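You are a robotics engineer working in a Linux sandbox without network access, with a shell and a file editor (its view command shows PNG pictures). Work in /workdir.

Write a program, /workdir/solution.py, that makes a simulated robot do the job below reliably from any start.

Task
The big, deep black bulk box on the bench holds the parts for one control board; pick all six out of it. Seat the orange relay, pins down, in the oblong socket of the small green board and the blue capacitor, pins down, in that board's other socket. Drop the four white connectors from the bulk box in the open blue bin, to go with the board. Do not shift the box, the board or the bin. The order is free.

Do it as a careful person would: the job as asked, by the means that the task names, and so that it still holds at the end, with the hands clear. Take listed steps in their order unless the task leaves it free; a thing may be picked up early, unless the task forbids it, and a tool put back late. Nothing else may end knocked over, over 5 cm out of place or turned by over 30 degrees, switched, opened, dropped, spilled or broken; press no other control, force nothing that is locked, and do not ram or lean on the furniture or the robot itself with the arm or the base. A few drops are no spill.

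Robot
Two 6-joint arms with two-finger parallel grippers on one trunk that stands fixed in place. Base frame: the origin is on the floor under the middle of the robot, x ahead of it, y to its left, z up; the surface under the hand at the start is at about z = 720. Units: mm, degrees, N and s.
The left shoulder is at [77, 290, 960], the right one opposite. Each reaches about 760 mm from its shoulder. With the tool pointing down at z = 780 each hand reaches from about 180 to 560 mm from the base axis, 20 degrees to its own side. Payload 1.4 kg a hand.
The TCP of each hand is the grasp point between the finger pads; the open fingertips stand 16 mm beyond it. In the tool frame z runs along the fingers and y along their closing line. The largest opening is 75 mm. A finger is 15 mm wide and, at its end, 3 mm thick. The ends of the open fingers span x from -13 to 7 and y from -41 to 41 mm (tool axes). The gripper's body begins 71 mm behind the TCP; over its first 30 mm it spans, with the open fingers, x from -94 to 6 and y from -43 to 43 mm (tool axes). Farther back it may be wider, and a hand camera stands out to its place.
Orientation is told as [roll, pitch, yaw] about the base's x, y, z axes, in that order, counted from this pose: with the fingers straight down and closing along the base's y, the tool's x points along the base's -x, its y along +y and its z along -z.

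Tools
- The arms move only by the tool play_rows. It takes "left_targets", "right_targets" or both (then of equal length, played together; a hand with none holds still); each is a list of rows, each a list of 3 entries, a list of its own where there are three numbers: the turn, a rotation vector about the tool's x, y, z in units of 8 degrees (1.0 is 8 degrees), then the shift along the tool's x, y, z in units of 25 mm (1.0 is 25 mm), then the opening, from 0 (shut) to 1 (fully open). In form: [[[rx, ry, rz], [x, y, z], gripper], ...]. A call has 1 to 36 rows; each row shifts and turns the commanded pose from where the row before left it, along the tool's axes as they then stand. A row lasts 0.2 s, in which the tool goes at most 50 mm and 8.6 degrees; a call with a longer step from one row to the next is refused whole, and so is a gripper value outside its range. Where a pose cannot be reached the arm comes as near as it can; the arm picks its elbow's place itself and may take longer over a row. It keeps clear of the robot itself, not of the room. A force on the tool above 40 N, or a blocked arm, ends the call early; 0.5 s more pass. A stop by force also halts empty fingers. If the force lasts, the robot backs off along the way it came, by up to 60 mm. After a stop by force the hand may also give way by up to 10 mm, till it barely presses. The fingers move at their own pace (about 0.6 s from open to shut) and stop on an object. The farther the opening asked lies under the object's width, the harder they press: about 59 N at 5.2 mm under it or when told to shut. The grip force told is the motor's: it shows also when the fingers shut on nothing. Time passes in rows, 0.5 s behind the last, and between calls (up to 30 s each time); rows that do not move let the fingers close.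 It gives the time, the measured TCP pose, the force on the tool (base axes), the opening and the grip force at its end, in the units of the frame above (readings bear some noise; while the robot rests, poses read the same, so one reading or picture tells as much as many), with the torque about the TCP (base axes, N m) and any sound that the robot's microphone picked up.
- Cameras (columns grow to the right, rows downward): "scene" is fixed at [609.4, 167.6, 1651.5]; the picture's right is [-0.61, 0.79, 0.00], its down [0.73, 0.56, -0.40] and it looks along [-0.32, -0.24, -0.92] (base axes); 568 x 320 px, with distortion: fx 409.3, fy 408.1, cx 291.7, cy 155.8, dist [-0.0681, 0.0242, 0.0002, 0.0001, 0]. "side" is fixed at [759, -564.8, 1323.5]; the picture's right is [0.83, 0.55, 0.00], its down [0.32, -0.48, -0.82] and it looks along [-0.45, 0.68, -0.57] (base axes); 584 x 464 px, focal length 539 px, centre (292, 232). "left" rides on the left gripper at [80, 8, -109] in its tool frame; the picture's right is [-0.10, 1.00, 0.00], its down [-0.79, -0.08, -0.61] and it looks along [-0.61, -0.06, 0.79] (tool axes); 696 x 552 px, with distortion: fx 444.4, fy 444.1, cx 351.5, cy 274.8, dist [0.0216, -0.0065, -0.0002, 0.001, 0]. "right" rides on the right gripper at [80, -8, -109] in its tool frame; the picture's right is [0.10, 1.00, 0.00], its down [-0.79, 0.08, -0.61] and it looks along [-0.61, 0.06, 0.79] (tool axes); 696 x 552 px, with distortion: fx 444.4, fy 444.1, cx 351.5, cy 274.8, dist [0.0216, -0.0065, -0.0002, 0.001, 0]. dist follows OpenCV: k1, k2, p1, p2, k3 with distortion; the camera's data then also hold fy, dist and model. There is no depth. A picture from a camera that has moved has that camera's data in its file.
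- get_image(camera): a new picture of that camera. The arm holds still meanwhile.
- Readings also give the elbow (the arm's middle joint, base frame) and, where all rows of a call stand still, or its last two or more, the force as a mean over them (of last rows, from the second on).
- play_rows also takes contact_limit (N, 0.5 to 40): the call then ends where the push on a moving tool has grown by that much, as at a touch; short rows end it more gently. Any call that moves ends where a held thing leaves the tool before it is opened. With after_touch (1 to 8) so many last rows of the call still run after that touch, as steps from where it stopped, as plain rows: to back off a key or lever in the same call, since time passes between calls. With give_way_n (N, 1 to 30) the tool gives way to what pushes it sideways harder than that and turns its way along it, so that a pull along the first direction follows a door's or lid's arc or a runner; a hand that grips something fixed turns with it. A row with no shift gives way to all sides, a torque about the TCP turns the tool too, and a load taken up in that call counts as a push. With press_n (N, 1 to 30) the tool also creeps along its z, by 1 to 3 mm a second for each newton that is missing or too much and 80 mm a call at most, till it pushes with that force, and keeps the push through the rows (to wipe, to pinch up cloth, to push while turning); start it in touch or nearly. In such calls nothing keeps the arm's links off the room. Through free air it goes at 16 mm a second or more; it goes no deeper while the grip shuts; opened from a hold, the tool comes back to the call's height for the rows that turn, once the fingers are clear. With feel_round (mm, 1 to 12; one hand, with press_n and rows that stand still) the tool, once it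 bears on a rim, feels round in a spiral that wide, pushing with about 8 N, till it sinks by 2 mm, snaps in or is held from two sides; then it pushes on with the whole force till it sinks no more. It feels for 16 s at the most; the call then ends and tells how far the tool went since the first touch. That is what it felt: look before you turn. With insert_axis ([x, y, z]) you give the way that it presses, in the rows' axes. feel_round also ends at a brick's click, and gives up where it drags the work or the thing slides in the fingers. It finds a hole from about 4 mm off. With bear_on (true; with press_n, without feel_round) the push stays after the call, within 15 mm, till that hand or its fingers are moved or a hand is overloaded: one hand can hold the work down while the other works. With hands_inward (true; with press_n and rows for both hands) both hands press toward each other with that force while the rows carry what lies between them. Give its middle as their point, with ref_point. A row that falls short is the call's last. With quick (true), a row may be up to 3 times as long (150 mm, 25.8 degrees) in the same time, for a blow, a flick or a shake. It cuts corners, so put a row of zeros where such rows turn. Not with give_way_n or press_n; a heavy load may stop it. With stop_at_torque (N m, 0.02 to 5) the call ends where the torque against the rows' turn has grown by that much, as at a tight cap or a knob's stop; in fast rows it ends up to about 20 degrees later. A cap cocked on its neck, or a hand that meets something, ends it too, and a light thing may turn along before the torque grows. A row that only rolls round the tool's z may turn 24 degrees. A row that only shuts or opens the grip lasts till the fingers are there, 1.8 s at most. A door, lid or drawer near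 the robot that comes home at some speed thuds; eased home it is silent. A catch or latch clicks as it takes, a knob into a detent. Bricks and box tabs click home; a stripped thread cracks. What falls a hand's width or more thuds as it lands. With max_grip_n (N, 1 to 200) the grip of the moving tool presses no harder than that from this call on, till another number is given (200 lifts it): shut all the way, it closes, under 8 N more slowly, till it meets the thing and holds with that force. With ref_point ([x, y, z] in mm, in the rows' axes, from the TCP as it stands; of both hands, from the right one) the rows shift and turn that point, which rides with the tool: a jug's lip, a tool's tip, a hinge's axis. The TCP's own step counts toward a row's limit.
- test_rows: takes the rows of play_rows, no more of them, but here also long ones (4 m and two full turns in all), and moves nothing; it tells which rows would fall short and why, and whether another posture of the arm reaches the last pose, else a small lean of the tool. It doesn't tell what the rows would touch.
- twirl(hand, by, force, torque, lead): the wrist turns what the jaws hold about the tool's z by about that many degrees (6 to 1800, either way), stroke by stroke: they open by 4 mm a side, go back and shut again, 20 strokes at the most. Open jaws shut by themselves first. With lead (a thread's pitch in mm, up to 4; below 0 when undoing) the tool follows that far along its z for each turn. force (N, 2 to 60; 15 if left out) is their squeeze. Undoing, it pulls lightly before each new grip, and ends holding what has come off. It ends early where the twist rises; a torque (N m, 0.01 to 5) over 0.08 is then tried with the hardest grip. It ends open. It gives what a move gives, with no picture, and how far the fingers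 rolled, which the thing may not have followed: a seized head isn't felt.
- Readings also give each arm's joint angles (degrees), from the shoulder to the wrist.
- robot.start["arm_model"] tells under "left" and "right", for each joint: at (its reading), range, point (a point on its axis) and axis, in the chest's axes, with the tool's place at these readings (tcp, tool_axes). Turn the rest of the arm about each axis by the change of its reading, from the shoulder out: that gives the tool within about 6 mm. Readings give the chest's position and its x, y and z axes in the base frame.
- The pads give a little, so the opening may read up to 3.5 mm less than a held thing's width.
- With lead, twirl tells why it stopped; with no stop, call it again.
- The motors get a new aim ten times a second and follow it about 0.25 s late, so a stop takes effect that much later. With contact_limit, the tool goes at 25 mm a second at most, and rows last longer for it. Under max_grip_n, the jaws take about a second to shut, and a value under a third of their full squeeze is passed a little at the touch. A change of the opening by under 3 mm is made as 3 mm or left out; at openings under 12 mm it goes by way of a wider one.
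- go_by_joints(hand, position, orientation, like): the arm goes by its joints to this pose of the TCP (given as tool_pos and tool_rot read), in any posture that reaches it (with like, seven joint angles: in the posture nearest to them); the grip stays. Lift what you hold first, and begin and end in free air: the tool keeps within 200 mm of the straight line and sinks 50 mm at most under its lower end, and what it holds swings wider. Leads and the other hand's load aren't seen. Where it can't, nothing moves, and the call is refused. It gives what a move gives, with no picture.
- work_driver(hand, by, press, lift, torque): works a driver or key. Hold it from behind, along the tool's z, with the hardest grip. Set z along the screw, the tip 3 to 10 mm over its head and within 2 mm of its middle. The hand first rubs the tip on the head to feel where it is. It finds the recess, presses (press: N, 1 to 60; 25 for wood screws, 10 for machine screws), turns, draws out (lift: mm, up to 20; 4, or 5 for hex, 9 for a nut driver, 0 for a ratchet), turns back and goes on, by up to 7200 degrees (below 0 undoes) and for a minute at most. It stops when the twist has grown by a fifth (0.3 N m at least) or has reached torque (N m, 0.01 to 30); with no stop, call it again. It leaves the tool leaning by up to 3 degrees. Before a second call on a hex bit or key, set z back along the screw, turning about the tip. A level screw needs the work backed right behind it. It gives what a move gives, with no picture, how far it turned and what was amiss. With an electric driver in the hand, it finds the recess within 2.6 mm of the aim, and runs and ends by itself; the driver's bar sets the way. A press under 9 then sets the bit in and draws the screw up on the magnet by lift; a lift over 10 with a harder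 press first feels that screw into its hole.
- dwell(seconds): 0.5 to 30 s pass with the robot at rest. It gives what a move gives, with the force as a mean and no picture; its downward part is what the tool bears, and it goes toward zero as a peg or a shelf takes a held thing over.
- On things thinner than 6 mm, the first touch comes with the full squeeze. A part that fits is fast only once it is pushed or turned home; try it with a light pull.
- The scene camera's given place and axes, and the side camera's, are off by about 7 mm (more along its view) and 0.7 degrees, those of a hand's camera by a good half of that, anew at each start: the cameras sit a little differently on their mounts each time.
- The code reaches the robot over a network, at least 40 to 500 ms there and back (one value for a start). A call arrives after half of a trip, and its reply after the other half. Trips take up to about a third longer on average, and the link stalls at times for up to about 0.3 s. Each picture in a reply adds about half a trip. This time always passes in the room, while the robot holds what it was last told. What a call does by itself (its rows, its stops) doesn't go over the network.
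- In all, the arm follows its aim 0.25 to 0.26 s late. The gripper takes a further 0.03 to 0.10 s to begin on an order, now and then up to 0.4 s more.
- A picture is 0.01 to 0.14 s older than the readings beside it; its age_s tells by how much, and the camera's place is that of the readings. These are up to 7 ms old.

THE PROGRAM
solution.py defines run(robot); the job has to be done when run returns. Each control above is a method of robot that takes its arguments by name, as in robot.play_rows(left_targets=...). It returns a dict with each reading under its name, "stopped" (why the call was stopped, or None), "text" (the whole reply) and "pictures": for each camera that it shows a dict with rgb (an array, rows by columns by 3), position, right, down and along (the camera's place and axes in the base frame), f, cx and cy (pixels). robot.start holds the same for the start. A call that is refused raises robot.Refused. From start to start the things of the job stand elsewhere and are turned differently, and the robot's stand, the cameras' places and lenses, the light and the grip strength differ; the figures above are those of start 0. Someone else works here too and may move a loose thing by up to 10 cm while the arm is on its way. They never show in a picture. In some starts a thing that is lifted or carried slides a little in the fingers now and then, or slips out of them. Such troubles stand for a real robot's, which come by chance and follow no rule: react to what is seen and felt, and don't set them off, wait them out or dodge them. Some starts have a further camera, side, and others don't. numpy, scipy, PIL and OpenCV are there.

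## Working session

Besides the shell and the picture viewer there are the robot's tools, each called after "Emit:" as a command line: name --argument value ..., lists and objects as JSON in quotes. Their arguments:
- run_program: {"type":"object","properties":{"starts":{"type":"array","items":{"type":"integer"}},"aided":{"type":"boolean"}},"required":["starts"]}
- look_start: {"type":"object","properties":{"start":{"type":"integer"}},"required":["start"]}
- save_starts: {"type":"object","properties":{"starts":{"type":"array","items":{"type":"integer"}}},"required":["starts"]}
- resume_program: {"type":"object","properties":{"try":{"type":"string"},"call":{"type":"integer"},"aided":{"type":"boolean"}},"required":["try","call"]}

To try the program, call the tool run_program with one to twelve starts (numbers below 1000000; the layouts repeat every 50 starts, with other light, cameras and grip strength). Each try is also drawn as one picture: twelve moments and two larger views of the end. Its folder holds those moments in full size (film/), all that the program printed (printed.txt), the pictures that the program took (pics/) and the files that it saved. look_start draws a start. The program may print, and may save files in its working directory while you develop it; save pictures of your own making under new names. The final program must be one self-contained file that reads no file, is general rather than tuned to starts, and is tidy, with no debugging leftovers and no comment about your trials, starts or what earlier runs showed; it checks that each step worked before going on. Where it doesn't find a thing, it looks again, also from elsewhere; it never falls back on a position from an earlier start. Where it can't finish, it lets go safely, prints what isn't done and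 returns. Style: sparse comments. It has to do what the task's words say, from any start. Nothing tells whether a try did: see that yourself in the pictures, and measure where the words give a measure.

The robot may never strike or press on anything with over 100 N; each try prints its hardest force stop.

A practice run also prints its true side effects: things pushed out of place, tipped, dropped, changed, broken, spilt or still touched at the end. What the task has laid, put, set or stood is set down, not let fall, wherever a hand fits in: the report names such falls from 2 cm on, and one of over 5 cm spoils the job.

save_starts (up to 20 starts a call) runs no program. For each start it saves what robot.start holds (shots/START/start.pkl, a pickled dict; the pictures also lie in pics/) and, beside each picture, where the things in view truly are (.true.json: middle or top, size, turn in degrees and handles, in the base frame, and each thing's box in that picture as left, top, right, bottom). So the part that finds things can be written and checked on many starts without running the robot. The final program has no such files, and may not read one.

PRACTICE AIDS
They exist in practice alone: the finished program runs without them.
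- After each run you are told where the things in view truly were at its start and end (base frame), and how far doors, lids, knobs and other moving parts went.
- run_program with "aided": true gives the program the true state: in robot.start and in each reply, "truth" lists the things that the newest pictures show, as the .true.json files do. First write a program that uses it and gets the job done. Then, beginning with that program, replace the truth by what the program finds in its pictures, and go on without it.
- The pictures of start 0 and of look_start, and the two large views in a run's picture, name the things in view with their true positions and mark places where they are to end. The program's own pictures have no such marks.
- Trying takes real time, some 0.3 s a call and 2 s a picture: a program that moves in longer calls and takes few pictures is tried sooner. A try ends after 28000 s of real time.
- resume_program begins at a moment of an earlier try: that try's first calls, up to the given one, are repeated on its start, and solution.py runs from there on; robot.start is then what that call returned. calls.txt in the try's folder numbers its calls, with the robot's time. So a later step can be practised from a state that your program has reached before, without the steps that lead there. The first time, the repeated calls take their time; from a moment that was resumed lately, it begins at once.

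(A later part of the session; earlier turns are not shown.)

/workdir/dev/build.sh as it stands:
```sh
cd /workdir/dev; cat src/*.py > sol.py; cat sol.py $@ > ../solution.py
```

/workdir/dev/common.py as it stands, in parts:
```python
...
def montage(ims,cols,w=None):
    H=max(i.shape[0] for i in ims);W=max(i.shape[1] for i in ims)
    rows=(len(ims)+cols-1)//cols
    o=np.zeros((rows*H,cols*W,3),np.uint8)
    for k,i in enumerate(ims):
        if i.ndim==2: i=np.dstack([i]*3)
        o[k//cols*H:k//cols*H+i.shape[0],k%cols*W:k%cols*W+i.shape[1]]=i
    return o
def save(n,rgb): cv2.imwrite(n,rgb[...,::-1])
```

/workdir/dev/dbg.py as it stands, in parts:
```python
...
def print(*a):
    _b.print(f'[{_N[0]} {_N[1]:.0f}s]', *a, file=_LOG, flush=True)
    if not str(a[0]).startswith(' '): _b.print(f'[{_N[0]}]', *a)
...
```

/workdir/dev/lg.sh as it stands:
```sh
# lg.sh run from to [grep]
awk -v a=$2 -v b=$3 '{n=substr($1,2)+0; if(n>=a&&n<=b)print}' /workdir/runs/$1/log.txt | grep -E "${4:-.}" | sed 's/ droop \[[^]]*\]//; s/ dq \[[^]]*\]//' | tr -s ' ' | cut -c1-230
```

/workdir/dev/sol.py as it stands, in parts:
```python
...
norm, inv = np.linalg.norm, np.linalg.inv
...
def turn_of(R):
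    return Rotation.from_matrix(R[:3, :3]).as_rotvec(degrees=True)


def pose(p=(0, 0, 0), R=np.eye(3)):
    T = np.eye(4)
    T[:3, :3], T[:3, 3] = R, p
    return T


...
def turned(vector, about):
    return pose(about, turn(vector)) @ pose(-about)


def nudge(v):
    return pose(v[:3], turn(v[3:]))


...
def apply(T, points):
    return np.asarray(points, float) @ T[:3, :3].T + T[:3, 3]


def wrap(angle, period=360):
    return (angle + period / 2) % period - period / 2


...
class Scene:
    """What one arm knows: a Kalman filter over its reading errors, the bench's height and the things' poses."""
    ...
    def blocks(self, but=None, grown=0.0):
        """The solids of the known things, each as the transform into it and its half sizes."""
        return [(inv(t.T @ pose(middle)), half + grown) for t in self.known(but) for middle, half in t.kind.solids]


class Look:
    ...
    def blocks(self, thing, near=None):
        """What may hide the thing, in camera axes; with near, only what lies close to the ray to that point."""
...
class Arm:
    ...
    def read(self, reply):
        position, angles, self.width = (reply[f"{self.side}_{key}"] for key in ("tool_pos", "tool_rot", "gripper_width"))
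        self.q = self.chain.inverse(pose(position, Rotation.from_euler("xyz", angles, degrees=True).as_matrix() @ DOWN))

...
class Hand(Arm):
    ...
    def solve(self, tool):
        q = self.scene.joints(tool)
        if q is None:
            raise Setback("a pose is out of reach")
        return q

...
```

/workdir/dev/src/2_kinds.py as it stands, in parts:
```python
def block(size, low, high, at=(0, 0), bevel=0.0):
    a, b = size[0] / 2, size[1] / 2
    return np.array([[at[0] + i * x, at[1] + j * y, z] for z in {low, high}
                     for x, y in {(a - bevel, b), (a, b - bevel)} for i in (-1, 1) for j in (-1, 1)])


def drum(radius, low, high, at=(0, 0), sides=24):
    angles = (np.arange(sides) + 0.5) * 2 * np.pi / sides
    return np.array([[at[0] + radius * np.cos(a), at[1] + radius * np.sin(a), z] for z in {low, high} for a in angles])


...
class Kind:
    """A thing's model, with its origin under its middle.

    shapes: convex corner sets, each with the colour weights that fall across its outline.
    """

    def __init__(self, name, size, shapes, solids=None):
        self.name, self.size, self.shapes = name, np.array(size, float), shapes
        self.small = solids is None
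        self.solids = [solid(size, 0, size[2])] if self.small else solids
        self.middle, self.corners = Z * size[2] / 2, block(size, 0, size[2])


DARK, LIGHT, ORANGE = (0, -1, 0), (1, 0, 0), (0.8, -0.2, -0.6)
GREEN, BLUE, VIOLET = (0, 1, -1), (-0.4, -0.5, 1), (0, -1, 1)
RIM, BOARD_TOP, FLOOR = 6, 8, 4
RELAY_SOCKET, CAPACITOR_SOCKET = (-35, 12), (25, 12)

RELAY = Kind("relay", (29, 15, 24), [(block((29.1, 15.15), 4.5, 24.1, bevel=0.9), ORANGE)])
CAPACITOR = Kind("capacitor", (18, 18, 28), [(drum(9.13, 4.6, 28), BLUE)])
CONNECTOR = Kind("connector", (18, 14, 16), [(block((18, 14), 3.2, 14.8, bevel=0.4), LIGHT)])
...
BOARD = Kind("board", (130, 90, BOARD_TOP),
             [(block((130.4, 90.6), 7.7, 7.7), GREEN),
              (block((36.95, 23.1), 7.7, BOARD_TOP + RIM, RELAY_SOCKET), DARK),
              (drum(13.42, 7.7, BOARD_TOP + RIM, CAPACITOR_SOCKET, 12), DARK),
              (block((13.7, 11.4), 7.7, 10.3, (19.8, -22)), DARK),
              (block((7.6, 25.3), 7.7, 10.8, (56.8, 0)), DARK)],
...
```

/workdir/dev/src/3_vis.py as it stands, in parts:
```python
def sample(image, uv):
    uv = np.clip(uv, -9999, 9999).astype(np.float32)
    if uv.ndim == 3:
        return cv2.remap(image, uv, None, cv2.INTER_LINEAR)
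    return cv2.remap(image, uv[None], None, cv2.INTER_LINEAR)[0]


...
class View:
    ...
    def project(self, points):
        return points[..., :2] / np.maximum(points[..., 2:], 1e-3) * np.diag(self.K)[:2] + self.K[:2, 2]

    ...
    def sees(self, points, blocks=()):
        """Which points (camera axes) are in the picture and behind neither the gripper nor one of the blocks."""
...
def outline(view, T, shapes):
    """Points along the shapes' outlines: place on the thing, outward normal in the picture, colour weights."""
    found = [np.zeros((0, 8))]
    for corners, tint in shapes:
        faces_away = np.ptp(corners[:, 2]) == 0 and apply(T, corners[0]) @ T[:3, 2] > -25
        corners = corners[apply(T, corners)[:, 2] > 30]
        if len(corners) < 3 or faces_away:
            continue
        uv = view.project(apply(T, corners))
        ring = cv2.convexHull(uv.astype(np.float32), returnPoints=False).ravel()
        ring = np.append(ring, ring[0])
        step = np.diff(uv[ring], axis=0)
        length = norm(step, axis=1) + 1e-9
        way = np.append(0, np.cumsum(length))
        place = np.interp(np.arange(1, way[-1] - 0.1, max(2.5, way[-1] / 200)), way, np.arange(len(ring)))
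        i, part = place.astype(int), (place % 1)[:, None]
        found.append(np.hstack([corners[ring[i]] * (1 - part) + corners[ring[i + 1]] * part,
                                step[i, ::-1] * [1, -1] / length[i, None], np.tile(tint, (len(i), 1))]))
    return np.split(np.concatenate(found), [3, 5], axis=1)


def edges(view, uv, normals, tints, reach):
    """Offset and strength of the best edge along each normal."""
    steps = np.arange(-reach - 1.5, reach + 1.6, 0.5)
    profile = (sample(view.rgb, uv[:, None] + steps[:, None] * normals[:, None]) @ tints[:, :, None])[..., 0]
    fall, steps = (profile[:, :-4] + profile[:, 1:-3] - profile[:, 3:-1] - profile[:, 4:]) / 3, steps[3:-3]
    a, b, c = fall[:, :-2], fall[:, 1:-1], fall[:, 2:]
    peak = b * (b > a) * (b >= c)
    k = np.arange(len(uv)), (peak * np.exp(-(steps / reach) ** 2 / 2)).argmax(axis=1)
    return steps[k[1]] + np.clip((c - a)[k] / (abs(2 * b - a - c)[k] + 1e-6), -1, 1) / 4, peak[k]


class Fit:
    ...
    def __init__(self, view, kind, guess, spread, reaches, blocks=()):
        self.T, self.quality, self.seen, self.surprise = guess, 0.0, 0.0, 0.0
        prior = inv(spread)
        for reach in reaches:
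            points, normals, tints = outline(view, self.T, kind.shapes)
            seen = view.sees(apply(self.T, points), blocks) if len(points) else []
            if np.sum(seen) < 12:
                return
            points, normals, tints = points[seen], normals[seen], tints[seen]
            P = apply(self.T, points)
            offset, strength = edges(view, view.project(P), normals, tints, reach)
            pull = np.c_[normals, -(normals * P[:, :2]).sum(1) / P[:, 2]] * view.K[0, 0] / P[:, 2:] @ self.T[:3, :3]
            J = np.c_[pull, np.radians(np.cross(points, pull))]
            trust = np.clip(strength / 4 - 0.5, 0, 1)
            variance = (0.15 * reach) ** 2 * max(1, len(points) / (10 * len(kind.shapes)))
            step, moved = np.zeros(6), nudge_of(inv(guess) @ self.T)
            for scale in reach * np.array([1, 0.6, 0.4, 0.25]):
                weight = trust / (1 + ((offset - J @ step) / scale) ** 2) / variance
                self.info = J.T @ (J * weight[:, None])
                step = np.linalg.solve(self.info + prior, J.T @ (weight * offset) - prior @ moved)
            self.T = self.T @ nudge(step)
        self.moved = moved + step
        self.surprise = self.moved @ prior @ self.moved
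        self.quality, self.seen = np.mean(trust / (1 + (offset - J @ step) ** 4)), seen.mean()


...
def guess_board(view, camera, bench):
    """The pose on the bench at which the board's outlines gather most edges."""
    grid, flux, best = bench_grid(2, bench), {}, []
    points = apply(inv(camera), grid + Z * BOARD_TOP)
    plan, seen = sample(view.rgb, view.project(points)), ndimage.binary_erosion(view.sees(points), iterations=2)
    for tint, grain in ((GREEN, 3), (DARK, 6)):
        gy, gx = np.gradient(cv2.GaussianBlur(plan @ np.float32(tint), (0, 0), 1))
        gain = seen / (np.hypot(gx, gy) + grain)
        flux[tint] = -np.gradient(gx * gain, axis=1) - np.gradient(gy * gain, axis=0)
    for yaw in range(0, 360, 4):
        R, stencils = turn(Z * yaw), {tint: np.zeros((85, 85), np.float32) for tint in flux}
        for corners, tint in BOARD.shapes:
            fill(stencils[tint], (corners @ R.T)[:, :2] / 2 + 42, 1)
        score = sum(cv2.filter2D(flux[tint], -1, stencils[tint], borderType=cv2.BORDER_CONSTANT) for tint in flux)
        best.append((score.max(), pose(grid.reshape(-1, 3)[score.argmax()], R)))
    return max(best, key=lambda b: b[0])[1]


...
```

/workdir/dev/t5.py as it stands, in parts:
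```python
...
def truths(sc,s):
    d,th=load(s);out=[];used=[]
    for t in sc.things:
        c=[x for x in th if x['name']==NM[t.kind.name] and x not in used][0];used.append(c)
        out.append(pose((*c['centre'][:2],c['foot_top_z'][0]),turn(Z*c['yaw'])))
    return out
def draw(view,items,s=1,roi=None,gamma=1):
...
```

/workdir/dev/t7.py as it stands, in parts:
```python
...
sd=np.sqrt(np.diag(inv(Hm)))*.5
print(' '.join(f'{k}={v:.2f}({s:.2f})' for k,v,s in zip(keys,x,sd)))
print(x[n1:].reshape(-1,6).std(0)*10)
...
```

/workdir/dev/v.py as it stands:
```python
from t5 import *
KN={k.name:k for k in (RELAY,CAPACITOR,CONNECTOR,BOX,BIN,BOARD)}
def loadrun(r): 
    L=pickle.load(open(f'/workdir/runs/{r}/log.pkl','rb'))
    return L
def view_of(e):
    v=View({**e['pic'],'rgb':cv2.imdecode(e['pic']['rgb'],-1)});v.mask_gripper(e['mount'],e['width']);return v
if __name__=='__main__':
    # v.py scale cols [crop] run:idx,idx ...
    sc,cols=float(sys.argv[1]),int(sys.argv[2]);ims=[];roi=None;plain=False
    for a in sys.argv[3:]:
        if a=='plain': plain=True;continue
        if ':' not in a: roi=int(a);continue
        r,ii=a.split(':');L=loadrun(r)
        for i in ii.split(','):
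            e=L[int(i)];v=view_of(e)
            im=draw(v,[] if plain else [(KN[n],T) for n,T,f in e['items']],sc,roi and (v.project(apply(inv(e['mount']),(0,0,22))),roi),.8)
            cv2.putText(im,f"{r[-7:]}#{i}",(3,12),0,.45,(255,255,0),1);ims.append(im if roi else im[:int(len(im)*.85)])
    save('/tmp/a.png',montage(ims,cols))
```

View /tmp/a.png

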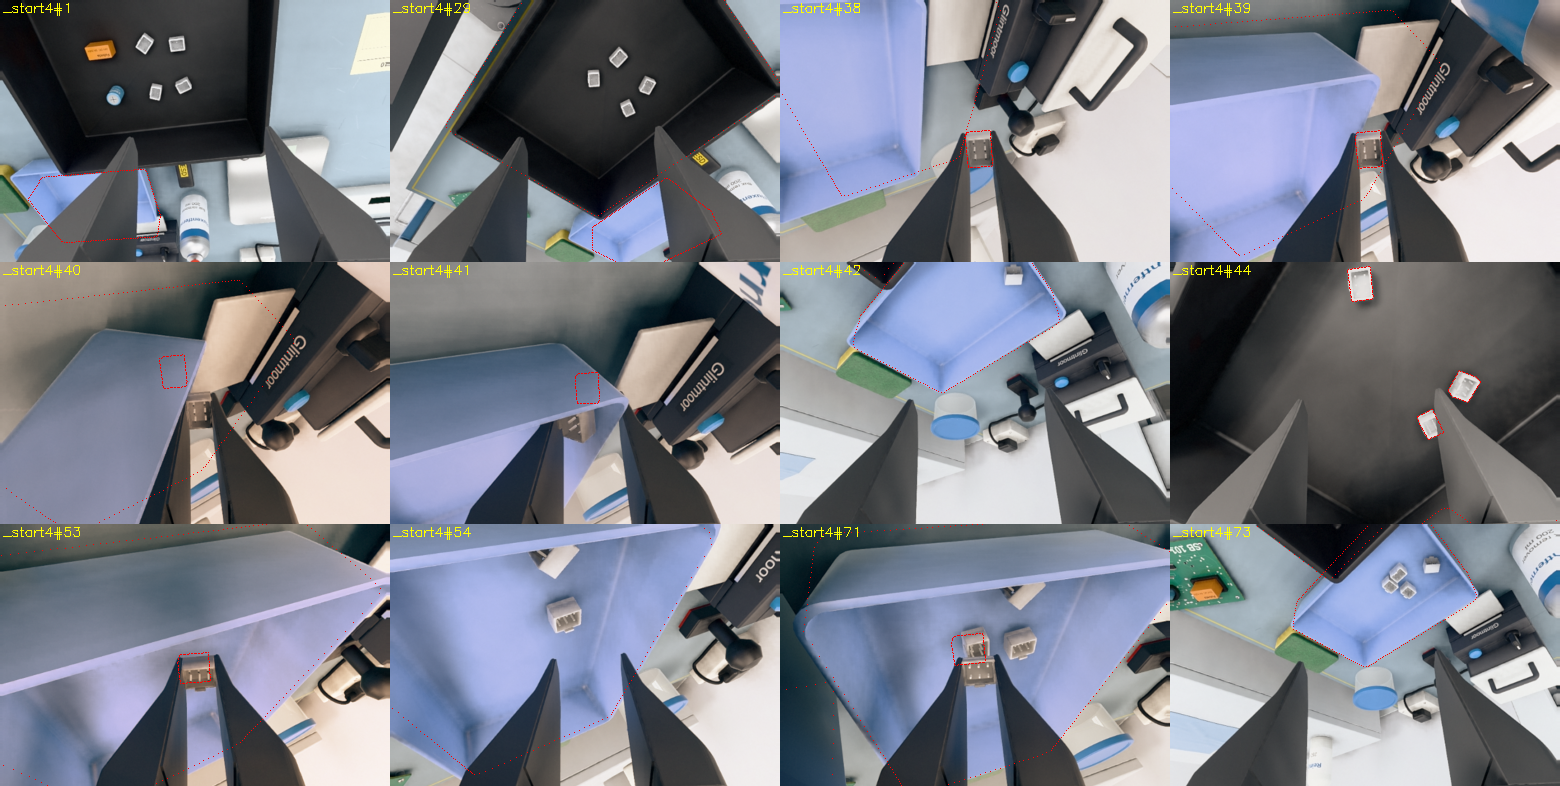

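```bash
cd /workdir/dev; bash lg.sh 009_start2 15 100 'look|misfit|move r 7' | grep -v 'move r 9' | sed 's/con:[^ ]* //g' | cut -c1-150 | head -60; bash lg.sh 009_start18 40 160 'look|Set|cost' | sed 's/con\*\?:[^ ]*//g' | tr -s ' ' | cut -c1-150
```

```text
[15 27s] move r 7 err [-1.1 -0.8 0.3] F [-1.1, -1.0, 1.8]
[16 27s] look#7 r [ 361.2 55.8 752.3] rel:79/100/3 cap:97/100/2 con:76/100/0
[19 31s] look#8 r [ 362.8 57.0 764.6] cap:99/100/2 hold 97/46 w13.9 [-0.3 0.2 17.0] d[ 0.2 0.2 0.0 0.0 -0.2 0.0]
[22 40s] look#9 r [ 443.7 -146.9 861.2] boa:96/36/7 hold 100/46 w13.9 [-0.3 0.3 17.1] d[-1.1 0.4 0.2 -1.3 -5.1 -0.4]
[23 42s] move r 7 err [ 0.4 -3.0 -0.1] F [-1.1, -0.1, 0.5]
[24 42s] misfit [ 7.0 -2.4 44.5 -0.2 -0.2 -0.8]
[24 42s] look#10 r [ 440.4 -152.5 800.4] boa:92/43/4 hold 99/46 w13.9 [-0.3 0.3 17.1] d[-0.0 0.0 0.0 -0.0 0.0 -0.0]
[26 44s] misfit [ 4.7 0.2 19.3 -0.1 -0.3 -0.3]
[26 44s] look#11 r [ 441.8 -149.4 775.4] boa:87/47/23 hold 100/46 w13.9 [-0.3 0.3 17.0] d[-0.0 -0.0 -0.0 0.0 -0.0 0.0]
[28 47s] misfit [ 1.0 1.6 7.6 0.5 -0.1 0.2]
[28 47s] look#12 r [ 441.3 -146.3 763.5] boa:83/49/5 hold 100/46 w13.9 [-0.3 0.3 17.0] d[ 0.0 0.0 -0.0 0.0 -0.0 0.0]
[32 55s] misfit [ 0.5 0.1 9.3 0.0 -0.2 -0.2]
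[32 55s] look#13 r [ 440.5 -146.9 765.0] boa:85/50/4 hold 100/46 w13.9 [-0.3 0.3 17.0] d[-0.0 -0.0 -0.0 0.0 -0.0 0.0]
[33 57s] move r 7 err [-0.8 0.9 6.2] F [-1.5, -0.9, 5.5]
[34 57s] misfit [-0.5 0.6 4.6 0.1 -0.2 0.0]
[34 57s] look#14 r [ 440.4 -146.1 760.1] boa:83/50/3 hold 100/46 w13.9 [-0.3 0.3 17.0] d[ 0.0 0.0 -0.0 0.0 -0.0 0.0]
[39 67s] misfit [ 1.6 0.2 8.8 0.2 -0.2 0.0]
[39 67s] look#15 r [ 441.6 -147.6 764.4] boa:85/49/2 hold 100/46 w13.9 [-0.2 0.3 17.0] d[ 0.0 -0.0 -0.0 0.0 -0.0 0.0]
[41 70s] misfit [ 0.8 0.3 8.7 -0.1 -0.1 -0.2]
[41 70s] look#16 r [ 441.4 -146.9 764.2] boa:84/50/3 hold 100/46 w13.9 [-0.2 0.3 17.0] d[ 0.0 0.0 -0.0 0.0 -0.0 0.0]
[47 83s] misfit [ 1.5 0.7 9.6 0.1 -0.2 0.1]
[47 83s] look#17 r [ 442.0 -146.9 765.2] boa:84/49/4 hold 100/46 w13.9 [-0.2 0.3 17.0] d[ 0.0 -0.0 -0.0 0.0 -0.0 0.0]
[49 88s] move r 7 err [-1.6 -0.6 6.3] F [-1.3, -0.7, 4.5]
[50 88s] misfit [-0.9 -1.4 4.8 -0.4 0.0 -0.3]
[50 88s] look#18 r [ 439.5 -147.3 760.1] boa:83/51/1 hold 100/46 w13.9 [-0.2 0.3 17.0] d[-0.0 0.0 -0.0 0.0 0.0 0.0]
[53 92s] misfit [-0.1 0.3 4.7 -0.0 -0.0 0.1]
[53 92s] look#19 r [ 441.1 -146.5 760.2] boa:83/50/1 hold 100/46 w13.9 [-0.2 0.3 17.0] d[ 0.0 0.0 -0.0 0.0 -0.0 0.0]
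[54 95s] move r 7 err [-0.2 0.4 0.4] F [-2.2, -2.0, 4.0]
[55 95s] misfit [-2.1 0.2 -0.7 -0.6 9.4 -0.6]
[55 95s] look#20 r [ 441.4 -146.4 754.2] boa:81/50/1 hold 99/46 w13.9 [-0.5 0.2 16.6] d[ 1.7 -0.2 -0.6 0.8 9.6 0.5]
[57 99s] move r 7 err [ 1.1 0.1 0.2] F [0.1, -0.3, -1.4]
[58 99s] look#21 r [ 442.8 -147.0 783.7] boa:87/49/3 rel:99/60/1
[62 110s] look#22 r [ 424.0 56.0 862.7] boa:95/34/14 cap:84/100/3 box:96/38/3
[63 113s] move r 7 err [-0.3 -1.6 -1.5] F [-1.3, -2.6, 1.4]
[64 113s] look#23 r [ 421.8 57.0 810.0] cap:95/100/4 box:97/22/0
[66 115s] look#24 r [ 419.8 59.6 777.4] cap:98/100/2 con:68/56/0
[68 120s] move r 7 err [ 1.3 -0.0 3.4] F [-0.4, 0.1, 1.1]
[69 120s] look#25 r [ 422.1 59.2 760.8] cap:91/100/3 con:67/35/0
[71 122s] look#26 r [ 422.4 59.9 780.1] cap:99/100/9 con:71/60/0
[73 127s] move r 7 err [-1.7 -0.4 0.3] F [-1.4, -2.1, 0.7]
[74 127s] look#27 r [ 420.8 57.8 757.8] cap:79/100/33 cap*:90/100/3 con*:74/100/1 con*:85/86/0 con:65/26/27
[77 130s] look#28 r [ 423.0 60.5 774.1] hold 96/47 w16.4 [-4.0 0.2 18.8] d[-0.4 0.2 -0.2 0.0 0.3 0.0]
[80 140s] look#29 r [ 392.2 -116.4 860.5] boa:97/84/4 hold 91/47 w16.4 [-4.1 0.3 18.7] d[-0.1 0.1 -0.1 0.0 0.1 0.0]
[81 143s] move r 7 err [ 2.3 -0.3 1.5] F [0.1, 0.6, 1.7]
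[82 143s] misfit [-2.1 1.1 46.6 -0.0 -0.1 -0.2]
[82 143s] look#30 r [ 395.9 -115.5 809.1] boa:95/74/0 hold 97/46 w16.4 [-4.1 0.4 18.7] d[ 0.0 0.0 -0.0 0.0 0.1 0.0]
[84 144s] misfit [-0.5 1.4 19.1 0.2 0.1 -0.2]
[84 144s] look#31 r [ 394.3 -116.4 781.5] boa:93/66/12 hold 98/44 w16.4 [-4.1 0.4 18.7] d[ 0.0 0.0 0.0 0.0 0.0 0.0]
[87 150s] misfit [-0.3 -0.4 7.8 -0.0 0.1 -0.2]
[87 150s] look#32 r [ 393.6 -114.9 770.3] boa:92/58/5 hold 99/44 w16.4 [-4.1 0.4 18.7] d[ 0.0 -0.0 -0.0 0.0 0.0 0.0]
[88 152s] move r 7 err [-2.3 -1.0 -1.1] F [-3.0, -1.8, 1.6]
[89 152s] misfit [ 0.5 0.3 -2.9 0.3 -0.7 -0.8]
[89 152s] look#33 r [ 391.7 -116.2 759.3] boa:93/50/43 boa*:94/50/1 hold 92/44 w16.4 [-4.1 0.5 18.7] d[-0.1 0.0 -0.0 0.0 -0.1 0.0]
[91 156s] move r 7 err [ 3.7 0.9 1.1] F [1.1, 1.4, -2.5]
[92 156s] look#34 r [ 397.4 -113.9 791.6] boa:95/63/3 cap:94/64/1
[96 165s] look#35 l [ 327.9 129.1 958.2] box*:93/61/1
[98 168s] look#36 l [ 252.5 98.4 951.7] box:83/41/30
[100 171s] look#37 l [ 327.8 244.4 953.0] box:88/42/2
[40 70s] look#16 r [ 415.2 -174.9 762.8] boa:83/50/2 hold 100/48 w13.9 [-1.4 0.3 20.6] d[-0.0 0.0 0.0 -0.0 0.0 -0.0]
[44 78s] look#17 r [ 414.3 -175.7 765.8] boa:83/50/1 hold 100/48 w13.9 [-1.4 0.3 20.7] d[-0.0 0.0 0.0 -0.0 0.0 -0.0]
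[46 80s] look#18 r [ 414.2 -176.9 764.6] boa:84/51/1 hold 100/48 w13.9 [-1.4 0.3 20.7] d[-0.0 0.0 0.0 -0.0 0.0 -0.0]
[48 83s] look#19 r [ 414.3 -175.7 766.2] boa:83/50/1 hold 100/48 w13.9 [-1.4 0.3 20.7] d[-0.0 0.0 0.0 -0.0 0.0 -0.0]
[50 86s] look#20 r [ 415.5 -176.2 766.1] boa:83/50/1 hold 100/48 w13.9 [-1.4 0.3 20.7] d[-0.0 0.0 0.0 -0.0 0.0 -0.0]
[53 92s] look#21 r [ 415.3 -176.3 765.5] boa:83/50/1 hold 100/48 w13.9 [-1.4 0.3 20.7] d[ 0.0 -0.0 0.0 -0.0 0.0 -0.0]
[55 95s] look#22 r [ 415.1 -175.6 766.4] boa:82/50/1 hold 100/48 w13.9 [-1.4 0.3 20.7] d[-0.0 -0.0 0.0 -0.0 0.0 -0.0]
[59 102s] look#23 r [ 413.4 -176.9 761.4] boa:82/51/1 hold 100/48 w13.9 [-1.4 0.3 20.7] d[ 0.0 -0.0 0.0 -0.0 0.0 -0.0]
[62 108s] look#24 r [ 414.5 -175.5 764.5] boa:83/50/1 hold 100/48 w13.9 [-1.4 0.3 20.7] d[-0.0 0.0 0.0 -0.0 0.0 -0.0]
[65 113s] look#25 r [ 413.8 -176.2 765.5] boa:82/51/0 hold 100/48 w13.9 [-1.4 0.3 20.7] d[-0.0 0.0 0.0 -0.0 0.0 -0.0]
[67 116s] look#26 r [ 413.8 -177.2 764.7] boa:83/51/1 hold 100/48 w13.9 [-1.4 0.3 20.7] d[ 0.0 0.0 0.0 -0.0 -0.0 -0.0]
[70 122s] look#27 r [ 415.1 -176.6 766.6] boa:83/50/1 hold 100/48 w13.9 [-1.4 0.3 20.7] d[-0.0 0.0 0.0 -0.0 -0.0 -0.0]
[72 124s] look#28 r [ 414.7 -176.1 766.5] boa:84/50/1 hold 100/48 w13.9 [-1.4 0.3 20.7] d[-0.0 -0.0 -0.0 -0.0 -0.0 -0.0]
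[74 127s] look#29 r [ 414.7 -176.1 765.9] boa:83/50/2 hold 100/48 w13.9 [-1.4 0.3 20.7] d[ 0.0 0.0 0.0 -0.0 -0.0 -0.0]
[78 135s] look#30 r [ 412.4 -177.1 761.4] boa:82/52/0 hold 100/48 w13.9 [-1.4 0.3 20.7] d[ 0.0 -0.0 0.0 -0.0 0.0 -0.0]
[85 151s] look#31 r [ 414.8 -176.1 765.5] boa:83/50/0 hold 100/48 w13.9 [-1.4 0.3 20.7] d[-0.0 0.0 0.0 -0.0 -0.0 -0.0]
[87 154s] look#32 r [ 414.9 -176.3 767.1] boa:83/50/0 hold 100/48 w13.9 [-1.4 0.3 20.7] d[ 0.0 0.0 0.0 -0.0 0.0 -0.0]
[93 167s] look#33 r [ 416.3 -174.4 762.6] boa:83/49/4 hold 100/48 w13.9 [-1.4 0.3 20.8] d[ 0.0 -0.0 0.0 -0.0 -0.0 -0.0]
[98 177s] look#34 r [ 415.0 -176.5 764.7] boa:85/51/4 hold 100/48 w13.9 [-1.4 0.3 20.8] d[-0.0 0.0 0.0 -0.0 0.0 -0.0]
[100 180s] look#35 r [ 413.9 -175.8 765.6] boa:82/50/1 hold 100/48 w13.9 [-1.4 0.3 20.8] d[-0.0 0.0 -0.0 -0.0 0.0 -0.0]
[102 183s] look#36 r [ 415.2 -176.4 767.2] boa:84/50/1 hold 100/48 w13.9 [-1.4 0.3 20.8] d[ 0.0 0.0 0.0 -0.0 -0.0 -0.0]
[107 194s] look#37 r [ 415.0 -176.4 766.4] boa:85/50/3 hold 100/48 w13.9 [-1.4 0.3 20.8] d[ 0.0 0.0 0.0 -0.0 -0.0 -0.0]
[109 197s] look#38 r [ 414.9 -175.7 756.7] boa:83/51/0 hold 99/47 w13.9 [-1.5 0.3 20.8] d[-0.1 -0.0 -0.0 -0.0 0.1 -0.0]
[112 201s] look#39 r [ 419.0 -174.2 787.4] boa:86/41/1 rel:96/58/4
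[116 210s] look#40 l [ 355.7 171.4 959.5] box*:69/67/2
[118 212s] left capacitor cost 4.5
[118 212s] look#41 l [ 380.5 176.4 932.7] box:67/58/2 cap*:95/100/7 
[120 218s] look#42 l [ 470.9 119.2 870.1] cap:42/100/9 cap*:42/100/2 cap*:96/100/8
[122 221s] look#43 l [ 469.9 107.6 814.5] cap:99/100/19 
[124 223s] look#44 l [ 466.6 109.8 774.3] cap:100/100/4 
[127 229s] look#45 l [ 466.5 108.3 751.6] cap:94/100/2 
[129 231s] look#46 l [ 472.0 107.3 775.0] cap:98/100/16 
[132 236s] look#47 l [ 470.7 108.1 756.5] cap:94/100/13 
[135 240s] look#48 l [ 471.7 108.0 769.4] hold 93/50 w16.2 [-1.1 0.1 19.9] d[ 0.0 0.1 -0.0 0.0 0.1 0.0]
[138 246s] look#49 l [ 387.9 94.3 857.0] box:40/45/10 hold 91/50 w16.2 [-1.1 0.1 19.9] d[ 0.0 0.0 -0.0 0.0 0.1 -0.0]
[140 249s] look#50 l [ 385.7 96.2 782.1] hold 91/49 w16.2 [-1.2 0.2 19.8] d[-0.1 0.0 -0.0 0.0 0.0 -0.0]
[142 252s] look#51 l [ 386.3 96.4 757.6] hold 72/49 w16.2 [-1.2 0.2 19.9] d[ 0.0 0.1 0.0 0.0 -0.0 -0.0]
[145 256s] look#52 l [ 388.5 96.6 785.6] cap:99/100/0 
[147 263s] right capacitor cost 4.8
[149 268s] Setback: the capacitor is not where it was
[150 268s] look#53 r [ 470.7 102.0 863.7] cap:0/66/0 cap*:0/66/0 
[150 268s] look#54 r [ 470.9 102.1 864.2] 
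[152 271s] right capacitor cost 0.9
[152 271s] look#55 r [ 392.3 38.2 934.8] box:62/68/9 cap*:99/100/0
[154 274s] look#56 r [ 387.2 86.9 858.7] cap:95/100/5 box:61/50/2
[156 276s] look#57 r [ 387.0 87.8 812.2] cap:90/100/3 box:46/30/1
[158 278s] look#58 r [ 386.6 87.8 776.1] cap:83/100/7 box:21/20/1
[160 281s] Setback: the capacitor is not where it was
[160 281s] look#59 r [ 384.7 86.5 752.4] cap:43/100/1 cap*:44/100/1 box:34/26/3 cap*:45/100/1
```

```bash
cd /workdir/dev; bash lg.sh 009_start18 0 112 'look#(.|1[0-4]) |misfit|move r 7' | sed 's/con:[^ ]* //g' | cut -c1-150; python v.py 2 6 65 009_start2:8,9,14,19,20,33 009_start18:7,8,9,22,23,38,58,59
```

```text
[2 3s] look#0 r [272.7 -63.6 959.8] boa*:94/82/2 box*:75/38/0 bin*:10/32/0
[4 8s] look#1 l [ 369.0 267.9 952.6] boa*:55/39/56 box*:70/41/1 bin*:26/29/2
[6 16s] look#2 r [ 352.7 89.5 913.8] box*:69/57/0
[7 19s] move r 7 err [ 0.4 0.6 1.5] F [-4.9, -4.4, -2.0]
[8 19s] look#3 r [ 356.0 84.5 929.6] box:59/62/14 rel*:99/100/6 cap*:100/100/0 con*:100/100/0 con*:100/100/0 con*:100/100/0 con*:99/100/1
[10 22s] look#4 r [ 413.0 95.6 864.7] rel:98/100/6 cap:99/100/1 box:89/32/13
[11 25s] move r 7 err [ 2.2 0.5 -1.5] F [-4.0, -5.1, 0.2]
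[12 25s] look#5 r [ 415.5 97.7 805.5] rel:97/100/1 cap:99/100/4 con:97/100/1
[14 27s] look#6 r [ 415.3 97.6 772.9] rel:98/100/28 rel*:100/100/1 cap:98/100/39 cap*:99/100/2 con*:98/100/0 con:96/100/5
[16 32s] move r 7 err [ 1.1 1.9 2.7] F [-0.8, -0.6, 1.0]
[17 32s] look#7 r [ 413.3 100.1 755.1] rel:94/100/3 cap:98/100/1 con:89/95/1
[19 34s] look#8 r [ 411.0 99.1 771.4] rel:99/100/14 cap:99/100/3 con:90/100/1
[21 40s] move r 7 err [ 0.6 0.5 2.8] F [-1.0, -1.4, 1.9]
[22 40s] look#9 r [ 413.6 98.0 756.1] rel:86/100/19 cap:98/100/2 con:91/92/0
[25 44s] look#10 r [ 413.3 98.8 765.8] cap:99/100/10 hold 100/48 w13.9 [-0.4 -0.1 19.2] d[-2.6 -0.1 -1.1 0.4 -2.7 -0.0]
[28 52s] look#11 r [ 421.5 -169.5 864.4] boa:88/31/14 box:84/25/7 hold 100/48 w13.9 [-1.3 0.2 20.6] d[-1.9 0.5 1.6 -1.1 -4.7 -0.2]
[29 54s] move r 7 err [ 2.7 -0.2 0.9] F [0.7, 0.6, 0.8]
[30 54s] misfit [ 4.8 -0.4 44.9 0.3 -0.0 0.4]
[30 54s] look#12 r [ 416.3 -177.9 803.2] boa:85/41/4 hold 100/48 w13.9 [-1.3 0.3 20.6] d[ 0.0 0.0 0.0 -0.0 0.0 -0.0]
[32 56s] misfit [-0.5 0.2 15.8 0.3 0.4 -0.4]
[32 56s] look#13 r [ 413.8 -177.4 774.0] boa:85/50/25 hold 98/48 w13.9 [-1.3 0.3 20.6] d[-0.0 0.0 0.0 -0.0 0.0 -0.0]
[34 59s] misfit [ 0.2 0.7 7.2 -0.1 0.1 -0.2]
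[34 59s] look#14 r [ 414.5 -176.1 765.3] boa:84/50/2 hold 100/48 w13.9 [-1.4 0.3 20.6] d[-0.0 0.0 0.0 -0.0 0.0 -0.0]
[38 67s] misfit [ 0.1 0.3 9.1 0.1 0.0 0.2]
[39 70s] move r 7 err [ 0.4 1.4 6.6] F [-2.1, -1.9, 7.9]
[40 70s] misfit [ 1.4 1.6 4.8 0.2 -0.2 -0.1]
[44 78s] misfit [ 0.5 1.2 7.8 0.1 -0.2 0.3]
[46 80s] misfit [-0.5 0.3 6.7 0.3 0.3 0.0]
[48 83s] misfit [ 0.4 1.2 8.2 -0.0 -0.0 0.2]
[50 86s] misfit [ 1.3 0.2 8.1 0.1 -0.1 -0.1]
[53 92s] misfit [ 0.9 0.1 7.5 -0.0 0.1 -0.0]
[55 95s] misfit [ 1.1 0.9 8.4 0.0 0.0 0.2]
[58 102s] move r 7 err [-1.3 -0.6 5.3] F [-2.0, -1.6, 4.7]
[59 102s] misfit [-1.5 0.2 3.7 -0.2 0.4 -0.1]
[62 108s] misfit [ 0.6 1.3 6.6 0.2 -0.1 0.4]
[65 113s] misfit [-0.4 0.9 7.6 0.1 0.3 -0.1]
[67 116s] misfit [-0.9 -0.0 6.8 0.1 0.3 -0.0]
[70 122s] misfit [ 0.8 -0.0 8.7 0.1 -0.1 0.2]
[72 124s] misfit [ 0.6 0.7 8.6 0.2 0.0 0.1]
[74 127s] misfit [ 0.6 0.5 8.1 0.1 -0.0 0.0]
[77 135s] move r 7 err [-2.2 -1.1 5.4] F [-3.9, -1.6, 5.5]
[78 135s] misfit [-2.7 0.5 3.8 0.1 0.8 0.1]
[85 151s] misfit [ 0.5 0.4 7.7 -0.1 0.1 -0.1]
[87 154s] misfit [ 0.8 0.3 9.2 0.0 -0.1 -0.0]
[92 167s] move r 7 err [ 1.8 1.3 6.7] F [0.2, 0.7, 6.0]
[93 167s] misfit [ 2.7 1.3 4.6 0.1 -0.2 -0.2]
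[94 169s] move r 7 err [ 1.7 -0.1 -4.1] F [-0.4, 0.0, -2.9]
[98 177s] misfit [ 0.7 -0.1 7.0 -0.1 -0.1 0.1]
[100 180s] misfit [-0.0 1.1 7.9 -0.1 -0.1 0.2]
[102 183s] misfit [ 1.2 -0.0 9.5 -0.1 -0.3 0.3]
[107 194s] misfit [ 0.6 0.1 8.7 -0.0 0.1 0.2]
[108 197s] move r 7 err [ 0.2 -0.2 0.9] F [-0.6, -0.8, 2.4]
[109 197s] misfit [ 0.1 0.5 -1.0 -0.1 0.2 -0.1]
[111 201s] move r 7 err [ 3.6 1.6 1.7] F [-0.4, -0.5, -1.8]
```

View /tmp/a.png

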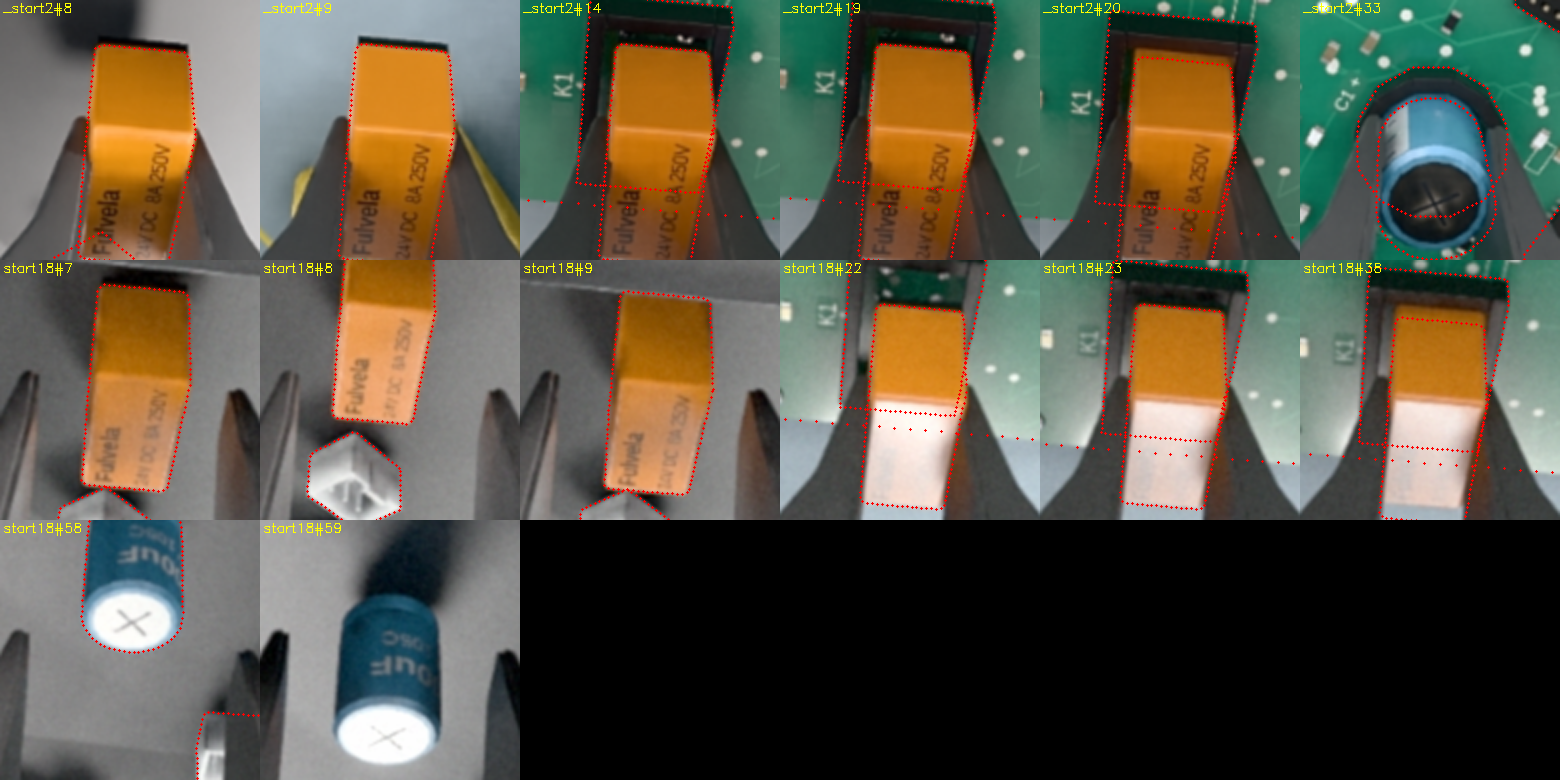

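```bash
cd /workdir/dev; python - <<'E'
p='src/2_kinds.py';s=open(p).read()
s=s.replace('''DARK, LIGHT, ORANGE = (0, -1, 0), (1, 0, 0), (0.8, -0.2, -0.6)
GREEN, BLUE, VIOLET = (0, 1, -1), (-0.4, -0.5, 1), (0, -1, 1)
''','''DARK, GREEN, VIOLET, CREASE = (0, -1, 0, 0), (0, 1, -1, 0), (0, -1, 1, 0), (0, 0, 0, 0.3)
WHITE, ORANGE, BLUE = (1, 0, -0.7, 0.1), (0.8, -0.2, -0.6, 0.05), (-0.4, -0.5, 1, 0.2)
''')
s=s.replace("bevel=0.9), ORANGE)])","bevel=0.9), ORANGE),\n                                     (block((28.6, 14.6), 24, 24), CREASE)])")
s=s.replace("28), BLUE)])","28), BLUE), (drum(7.6, 28, 28), CREASE)])").replace("LIGHT","WHITE")
s=s.replace("each with the colour weights that fall across its outline.","each with weights for the fall of red, green, blue and any colour across its outline.")
open(p,'w').write(s)
p='src/3_vis.py';s=open(p).read()
s=s.replace("np.zeros((0, 8))","np.zeros((0, 9))")
s=s.replace('''    profile = (sample(view.rgb, uv[:, None] + steps[:, None] * normals[:, None]) @ tints[:, :, None])[..., 0]
''','''    profile = sample(view.rgb, uv[:, None] + steps[:, None] * normals[:, None])
''')
s=s.replace('''    a, b, c = fall[:, :-2]''','''    fall = (np.dstack([fall, norm(fall, axis=2)]) @ tints[:, :, None])[..., 0]
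    a, b, c = fall[:, :-2]''')
s=s.replace("plan @ np.float32(tint)","plan @ np.float32(tint[:3])")
s=s.replace("self.quality, self.seen = np.mean(trust / (1 + (offset - J @ step) ** 4)), seen.mean()","""self.quality = np.average(trust / (1 + (offset - J @ step) ** 4), weights=tints[:, :3].any(axis=1) + 0.2)
        self.seen = seen.mean()""")
open(p,'w').write(s)
E
bash build.sh dbg.py
cat > t9.py <<'E'
# shape fit on run logs (right arm, pictures before first lift; board pictures before first descent)
from v import *
from scipy.sparse import lil_matrix
from scipy.optimize._numdiff import approx_derivative,group_columns
P0=dict(rL=29.1,rW=15.1,rlo=4.5,rhi=24,rb=.9,tL=28.6,tW=14.6,th=24,cr=9.1,clo=4.6,chi=28,dr=7.6,dh=28,nL=18,nW=14,nlo=3.2,nhi=14.8)
def shapes(p):
    p=type('o',(),p)
    return {RELAY:[(block((p.rL,p.rW),p.rlo,p.rhi,bevel=p.rb),ORANGE),(block((p.tL,p.tW),p.th,p.th),CREASE)],
     CAPACITOR:[(drum(p.cr,p.clo,p.chi),BLUE),(drum(p.dr,p.dh,p.dh),CREASE)],
     CONNECTOR:[(block((p.nL,p.nW),p.nlo,p.nhi,bevel=.4),WHITE)],BOARD:BOARD.shapes}
pics=[];TH=[];KS=[]
for r in sys.argv[1:]:
    L=[e for e in loadrun(r) if e['side']=='right'];n=[i for i,e in enumerate(L) if e['width']<20][0];L=L[:n]
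    sc=Scene(None,None);TT=truths(sc,int(r.split('start')[1])%50);b=len(TH);TH+=TT[1:7];KS+=Scene.KINDS[1:7]
    for e in L:
        d={n:T for n,T,f in e['items'] if f}
        if 'relay' not in d: continue
        C=pose(apply(TT[1],RELAY.middle)-apply(e['camera']@d['relay'],RELAY.middle))@e['camera']
        y=wrap(turn_of(e['camera']@d['relay']@inv(TT[1]))[2],180);C=turned(-Z*y,TT[1][:3,3])@C
        for t,T in zip(sc.things,TT): t.T=T
        pics.append((b,view_of(e),C,sc,e))
keys=list(P0);n0=len(keys);n1=n0+3*len(TH);x=np.r_[list(P0.values()),np.zeros(3*len(TH)+6*len(pics))]
def CAM(x,i): return pics[i][2]@pose(Z*140)@nudge(x[n1+6*i:n1+6*i+6])@pose(-Z*140)
def TC(x,i,j):
    d=x[n0+3*j:n0+3*j+3];return inv(CAM(x,i))@TH[j]@nudge([d[0],d[1],0,0,0,d[2]])
for reach in (8,4,2,2):
    S=shapes(dict(zip(keys,x)));obs=[]
    for i,(b,v,C,sc,e) in enumerate(pics):
        for k in range(6):
            T=TC(x,i,b+k);bl=[(a@CAM(x,i),h) for a,h in sc.blocks(sc.things[k+1],1)]
            for m,sh in enumerate(S[KS[k]]):
                P,N,ti=outline(v,T,[sh])
                if not len(P): continue
                ok=v.sees(apply(T,P),bl);uv=v.project(apply(T,P))
                if ok.sum()<3: continue
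                o,st=edges(v,uv[ok],N[ok],ti[ok],reach if m==0 else 2);g=st>5
                if g.sum(): obs.append((i,b+k,m,(uv[ok]+o[:,None]*N[ok])[g],N[ok][g]))
    def res(x):
        S=shapes(dict(zip(keys,x)));r=[]
        for i,j,m,p,N in obs:
            uv=pics[i][1].project(apply(TC(x,i,j),S[KS[j]][m][0]));r.append((N@uv.T).max(1)-(N*p).sum(1))
        return np.concatenate(r+[x[n0:n1]*np.tile([5,5,.1],len(TH)),x[n1:]*np.tile([.1,.1,.1,1,1,.5],len(pics)),[(x[keys.index('th')]-24)*50]])
    r=res(x);Sp=lil_matrix((len(r),len(x)),dtype=int);a=0
    for i,j,m,p,N in obs:
        b=a+len(p);Sp[a:b,:n0]=1;Sp[a:b,n0+3*j:n0+3*j+3]=1;Sp[a:b,n1+6*i:n1+6*i+6]=1;a=b
    for j in range(n0,len(x)): Sp[a+j-n0,j]=1
    Sp[-1,:n0]=1;Sp=Sp.tocsr();G=group_columns(Sp)
    for it in range(4):
        r=res(x);J=approx_derivative(res,x,'3-point',abs_step=.05,sparsity=(Sp,G));w=1/(1+(r/.25/reach)**2);w[a:]=1
        Jw=J.multiply(w[:,None]);Hm=(J.T@Jw).toarray()+np.eye(len(x))*.01+np.diag((np.arange(len(x))<n0)*1e5*(reach>2));x=x-np.linalg.solve(Hm,Jw.T@r)
print(len(r),np.median(abs(res(x))))
sd=np.sqrt(np.diag(inv(Hm)))*.5
print(' '.join(f'{k}={v:.2f}({s:.2f})' for k,v,s in zip(keys,x,sd)))
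for i,p in enumerate(pics): print(p[0],p[2][2,3].round(),x[n1+6*i:n1+6*i+6])
E
python t9.py 008_start1 009_start2 009_start3 009_start4 009_start18
```

```text
12141 0.15330979151735846
rL=29.11(0.06) rW=15.04(0.02) rlo=4.07(0.05) rhi=23.85(0.04) rb=0.90(0.03) tL=28.74(0.03) tW=14.91(0.03) th=24.00(0.01) cr=9.08(0.01) clo=4.42(0.07) chi=27.53(0.06) dr=7.25(0.01) dh=29.08(0.06) nL=18.01(0.02) nW=14.04(0.02) nlo=2.46(0.08) nhi=13.95(0.08)
0 1029.0 [ 1.5 -1.1 -0.7 -0.3 -0.2 -0.3]
0 958.0 [ 1.1 -0.4  0.4 -0.0 -0.3 -0.4]
0 902.0 [ 0.5 -0.4  0.4 -0.1 -0.3 -0.3]
0 869.0 [ 0.3 -0.3  0.5 -0.0 -0.2 -0.3]
0 848.0 [ 0.1 -0.3  0.5  0.1 -0.2 -0.4]
6 1030.0 [ 1.0  0.5 -0.1  0.2 -0.1 -0.3]
6 955.0 [ 0.8  0.1  0.7  0.3 -0.2 -0.3]
6 902.0 [ 0.5 -0.0  0.2  0.2 -0.3 -0.2]
6 867.0 [ 0.2 -0.2  0.3  0.2 -0.2 -0.2]
6 846.0 [ 0.1 -0.2  0.2  0.3 -0.1 -0.3]
12 1013.0 [ 0.3  0.9 -0.6  0.2  0.0 -0.1]
12 957.0 [ 0.2  0.1 -0.3  0.1  0.0 -0.2]
12 894.0 [-0.1 -0.1 -0.1  0.0  0.2 -0.2]
12 866.0 [-0.1 -0.2 -0.1  0.1  0.1 -0.2]
12 845.0 [-0.1 -0.2  0.1  0.1 -0.0 -0.2]
18 1048.0 [-0.6  1.7  3.0  0.9  0.1  0.1]
18 973.0 [-0.2  0.1  0.6  0.3  0.2 -0.0]
18 921.0 [-0.4 -0.1  0.4  0.2  0.4  0.1]
18 888.0 [-0.1 -0.2  0.4  0.2  0.2 -0.0]
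18 863.0 [-0.1 -0.3  0.4  0.1  0.2  0.0]
24 1019.0 [ 0.9  0.7 -3.2 -0.2 -0.2 -0.1]
24 953.0 [ 0.3  0.2 -1.0 -0.1  0.0 -0.3]
24 894.0 [ 0.3  0.1 -0.5  0.0 -0.2 -0.3]
24 861.0 [ 0.1 -0.1 -0.6 -0.1  0.2 -0.5]
24 842.0 [ 0.0 -0.1 -0.3  0.0  0.3 -0.4]
24 859.0 [ 0.2 -0.2 -0.1 -0.0  0.1 -0.5]
24 842.0 [ 0.1 -0.0 -0.0  0.1  0.1 -0.5]
```

```bash
cd /workdir/dev; sed -i 's/(drum(7.6, 28, 28), CREASE)/(drum(7.2, 28, 28), METAL)/; s/^WHITE, ORANGE, BLUE = (1, 0, -0.7, 0.1), /WHITE, METAL, ORANGE, BLUE = (1, 0, -0.7, 0.1), (1, 0, -1, 0), /' src/2_kinds.py; bash build.sh dbg.py; sed -i 's/p.dh),CREASE/p.dh),METAL/; s/dr=7.6/dr=7.2/; $d' t9.py
cat >> t9.py <<'E'
S=shapes(dict(zip(keys,x)));ims=[]
for k in (1,0):
  KS[k].shapes=S[KS[k]]
  for i,p in enumerate(pics):
    if p[2][2,3]<865 and len(ims)<(6 if k else 12):
        T=TC(x,i,p[0]+k);v=p[1];r=int(444/T[2,3]*23)
        ims.append(cv2.resize(draw(v,[(KS[k],T)],260/r/2,(v.project(apply(T,KS[k].middle)),r),.7),(260,260)))
save('/tmp/a.png',montage(ims,6))
E
python t9.py 008_start1 009_start2 009_start3 009_start4 009_start18
```

```text
12103 0.14421573653891073
rL=29.10(0.06) rW=15.08(0.02) rlo=4.12(0.05) rhi=23.88(0.04) rb=0.95(0.03) tL=28.77(0.03) tW=14.95(0.03) th=24.00(0.01) cr=9.06(0.01) clo=4.54(0.07) chi=27.68(0.06) dr=6.98(0.01) dh=28.64(0.05) nL=18.00(0.02) nW=14.05(0.02) nlo=2.64(0.07) nhi=14.15(0.07)
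```

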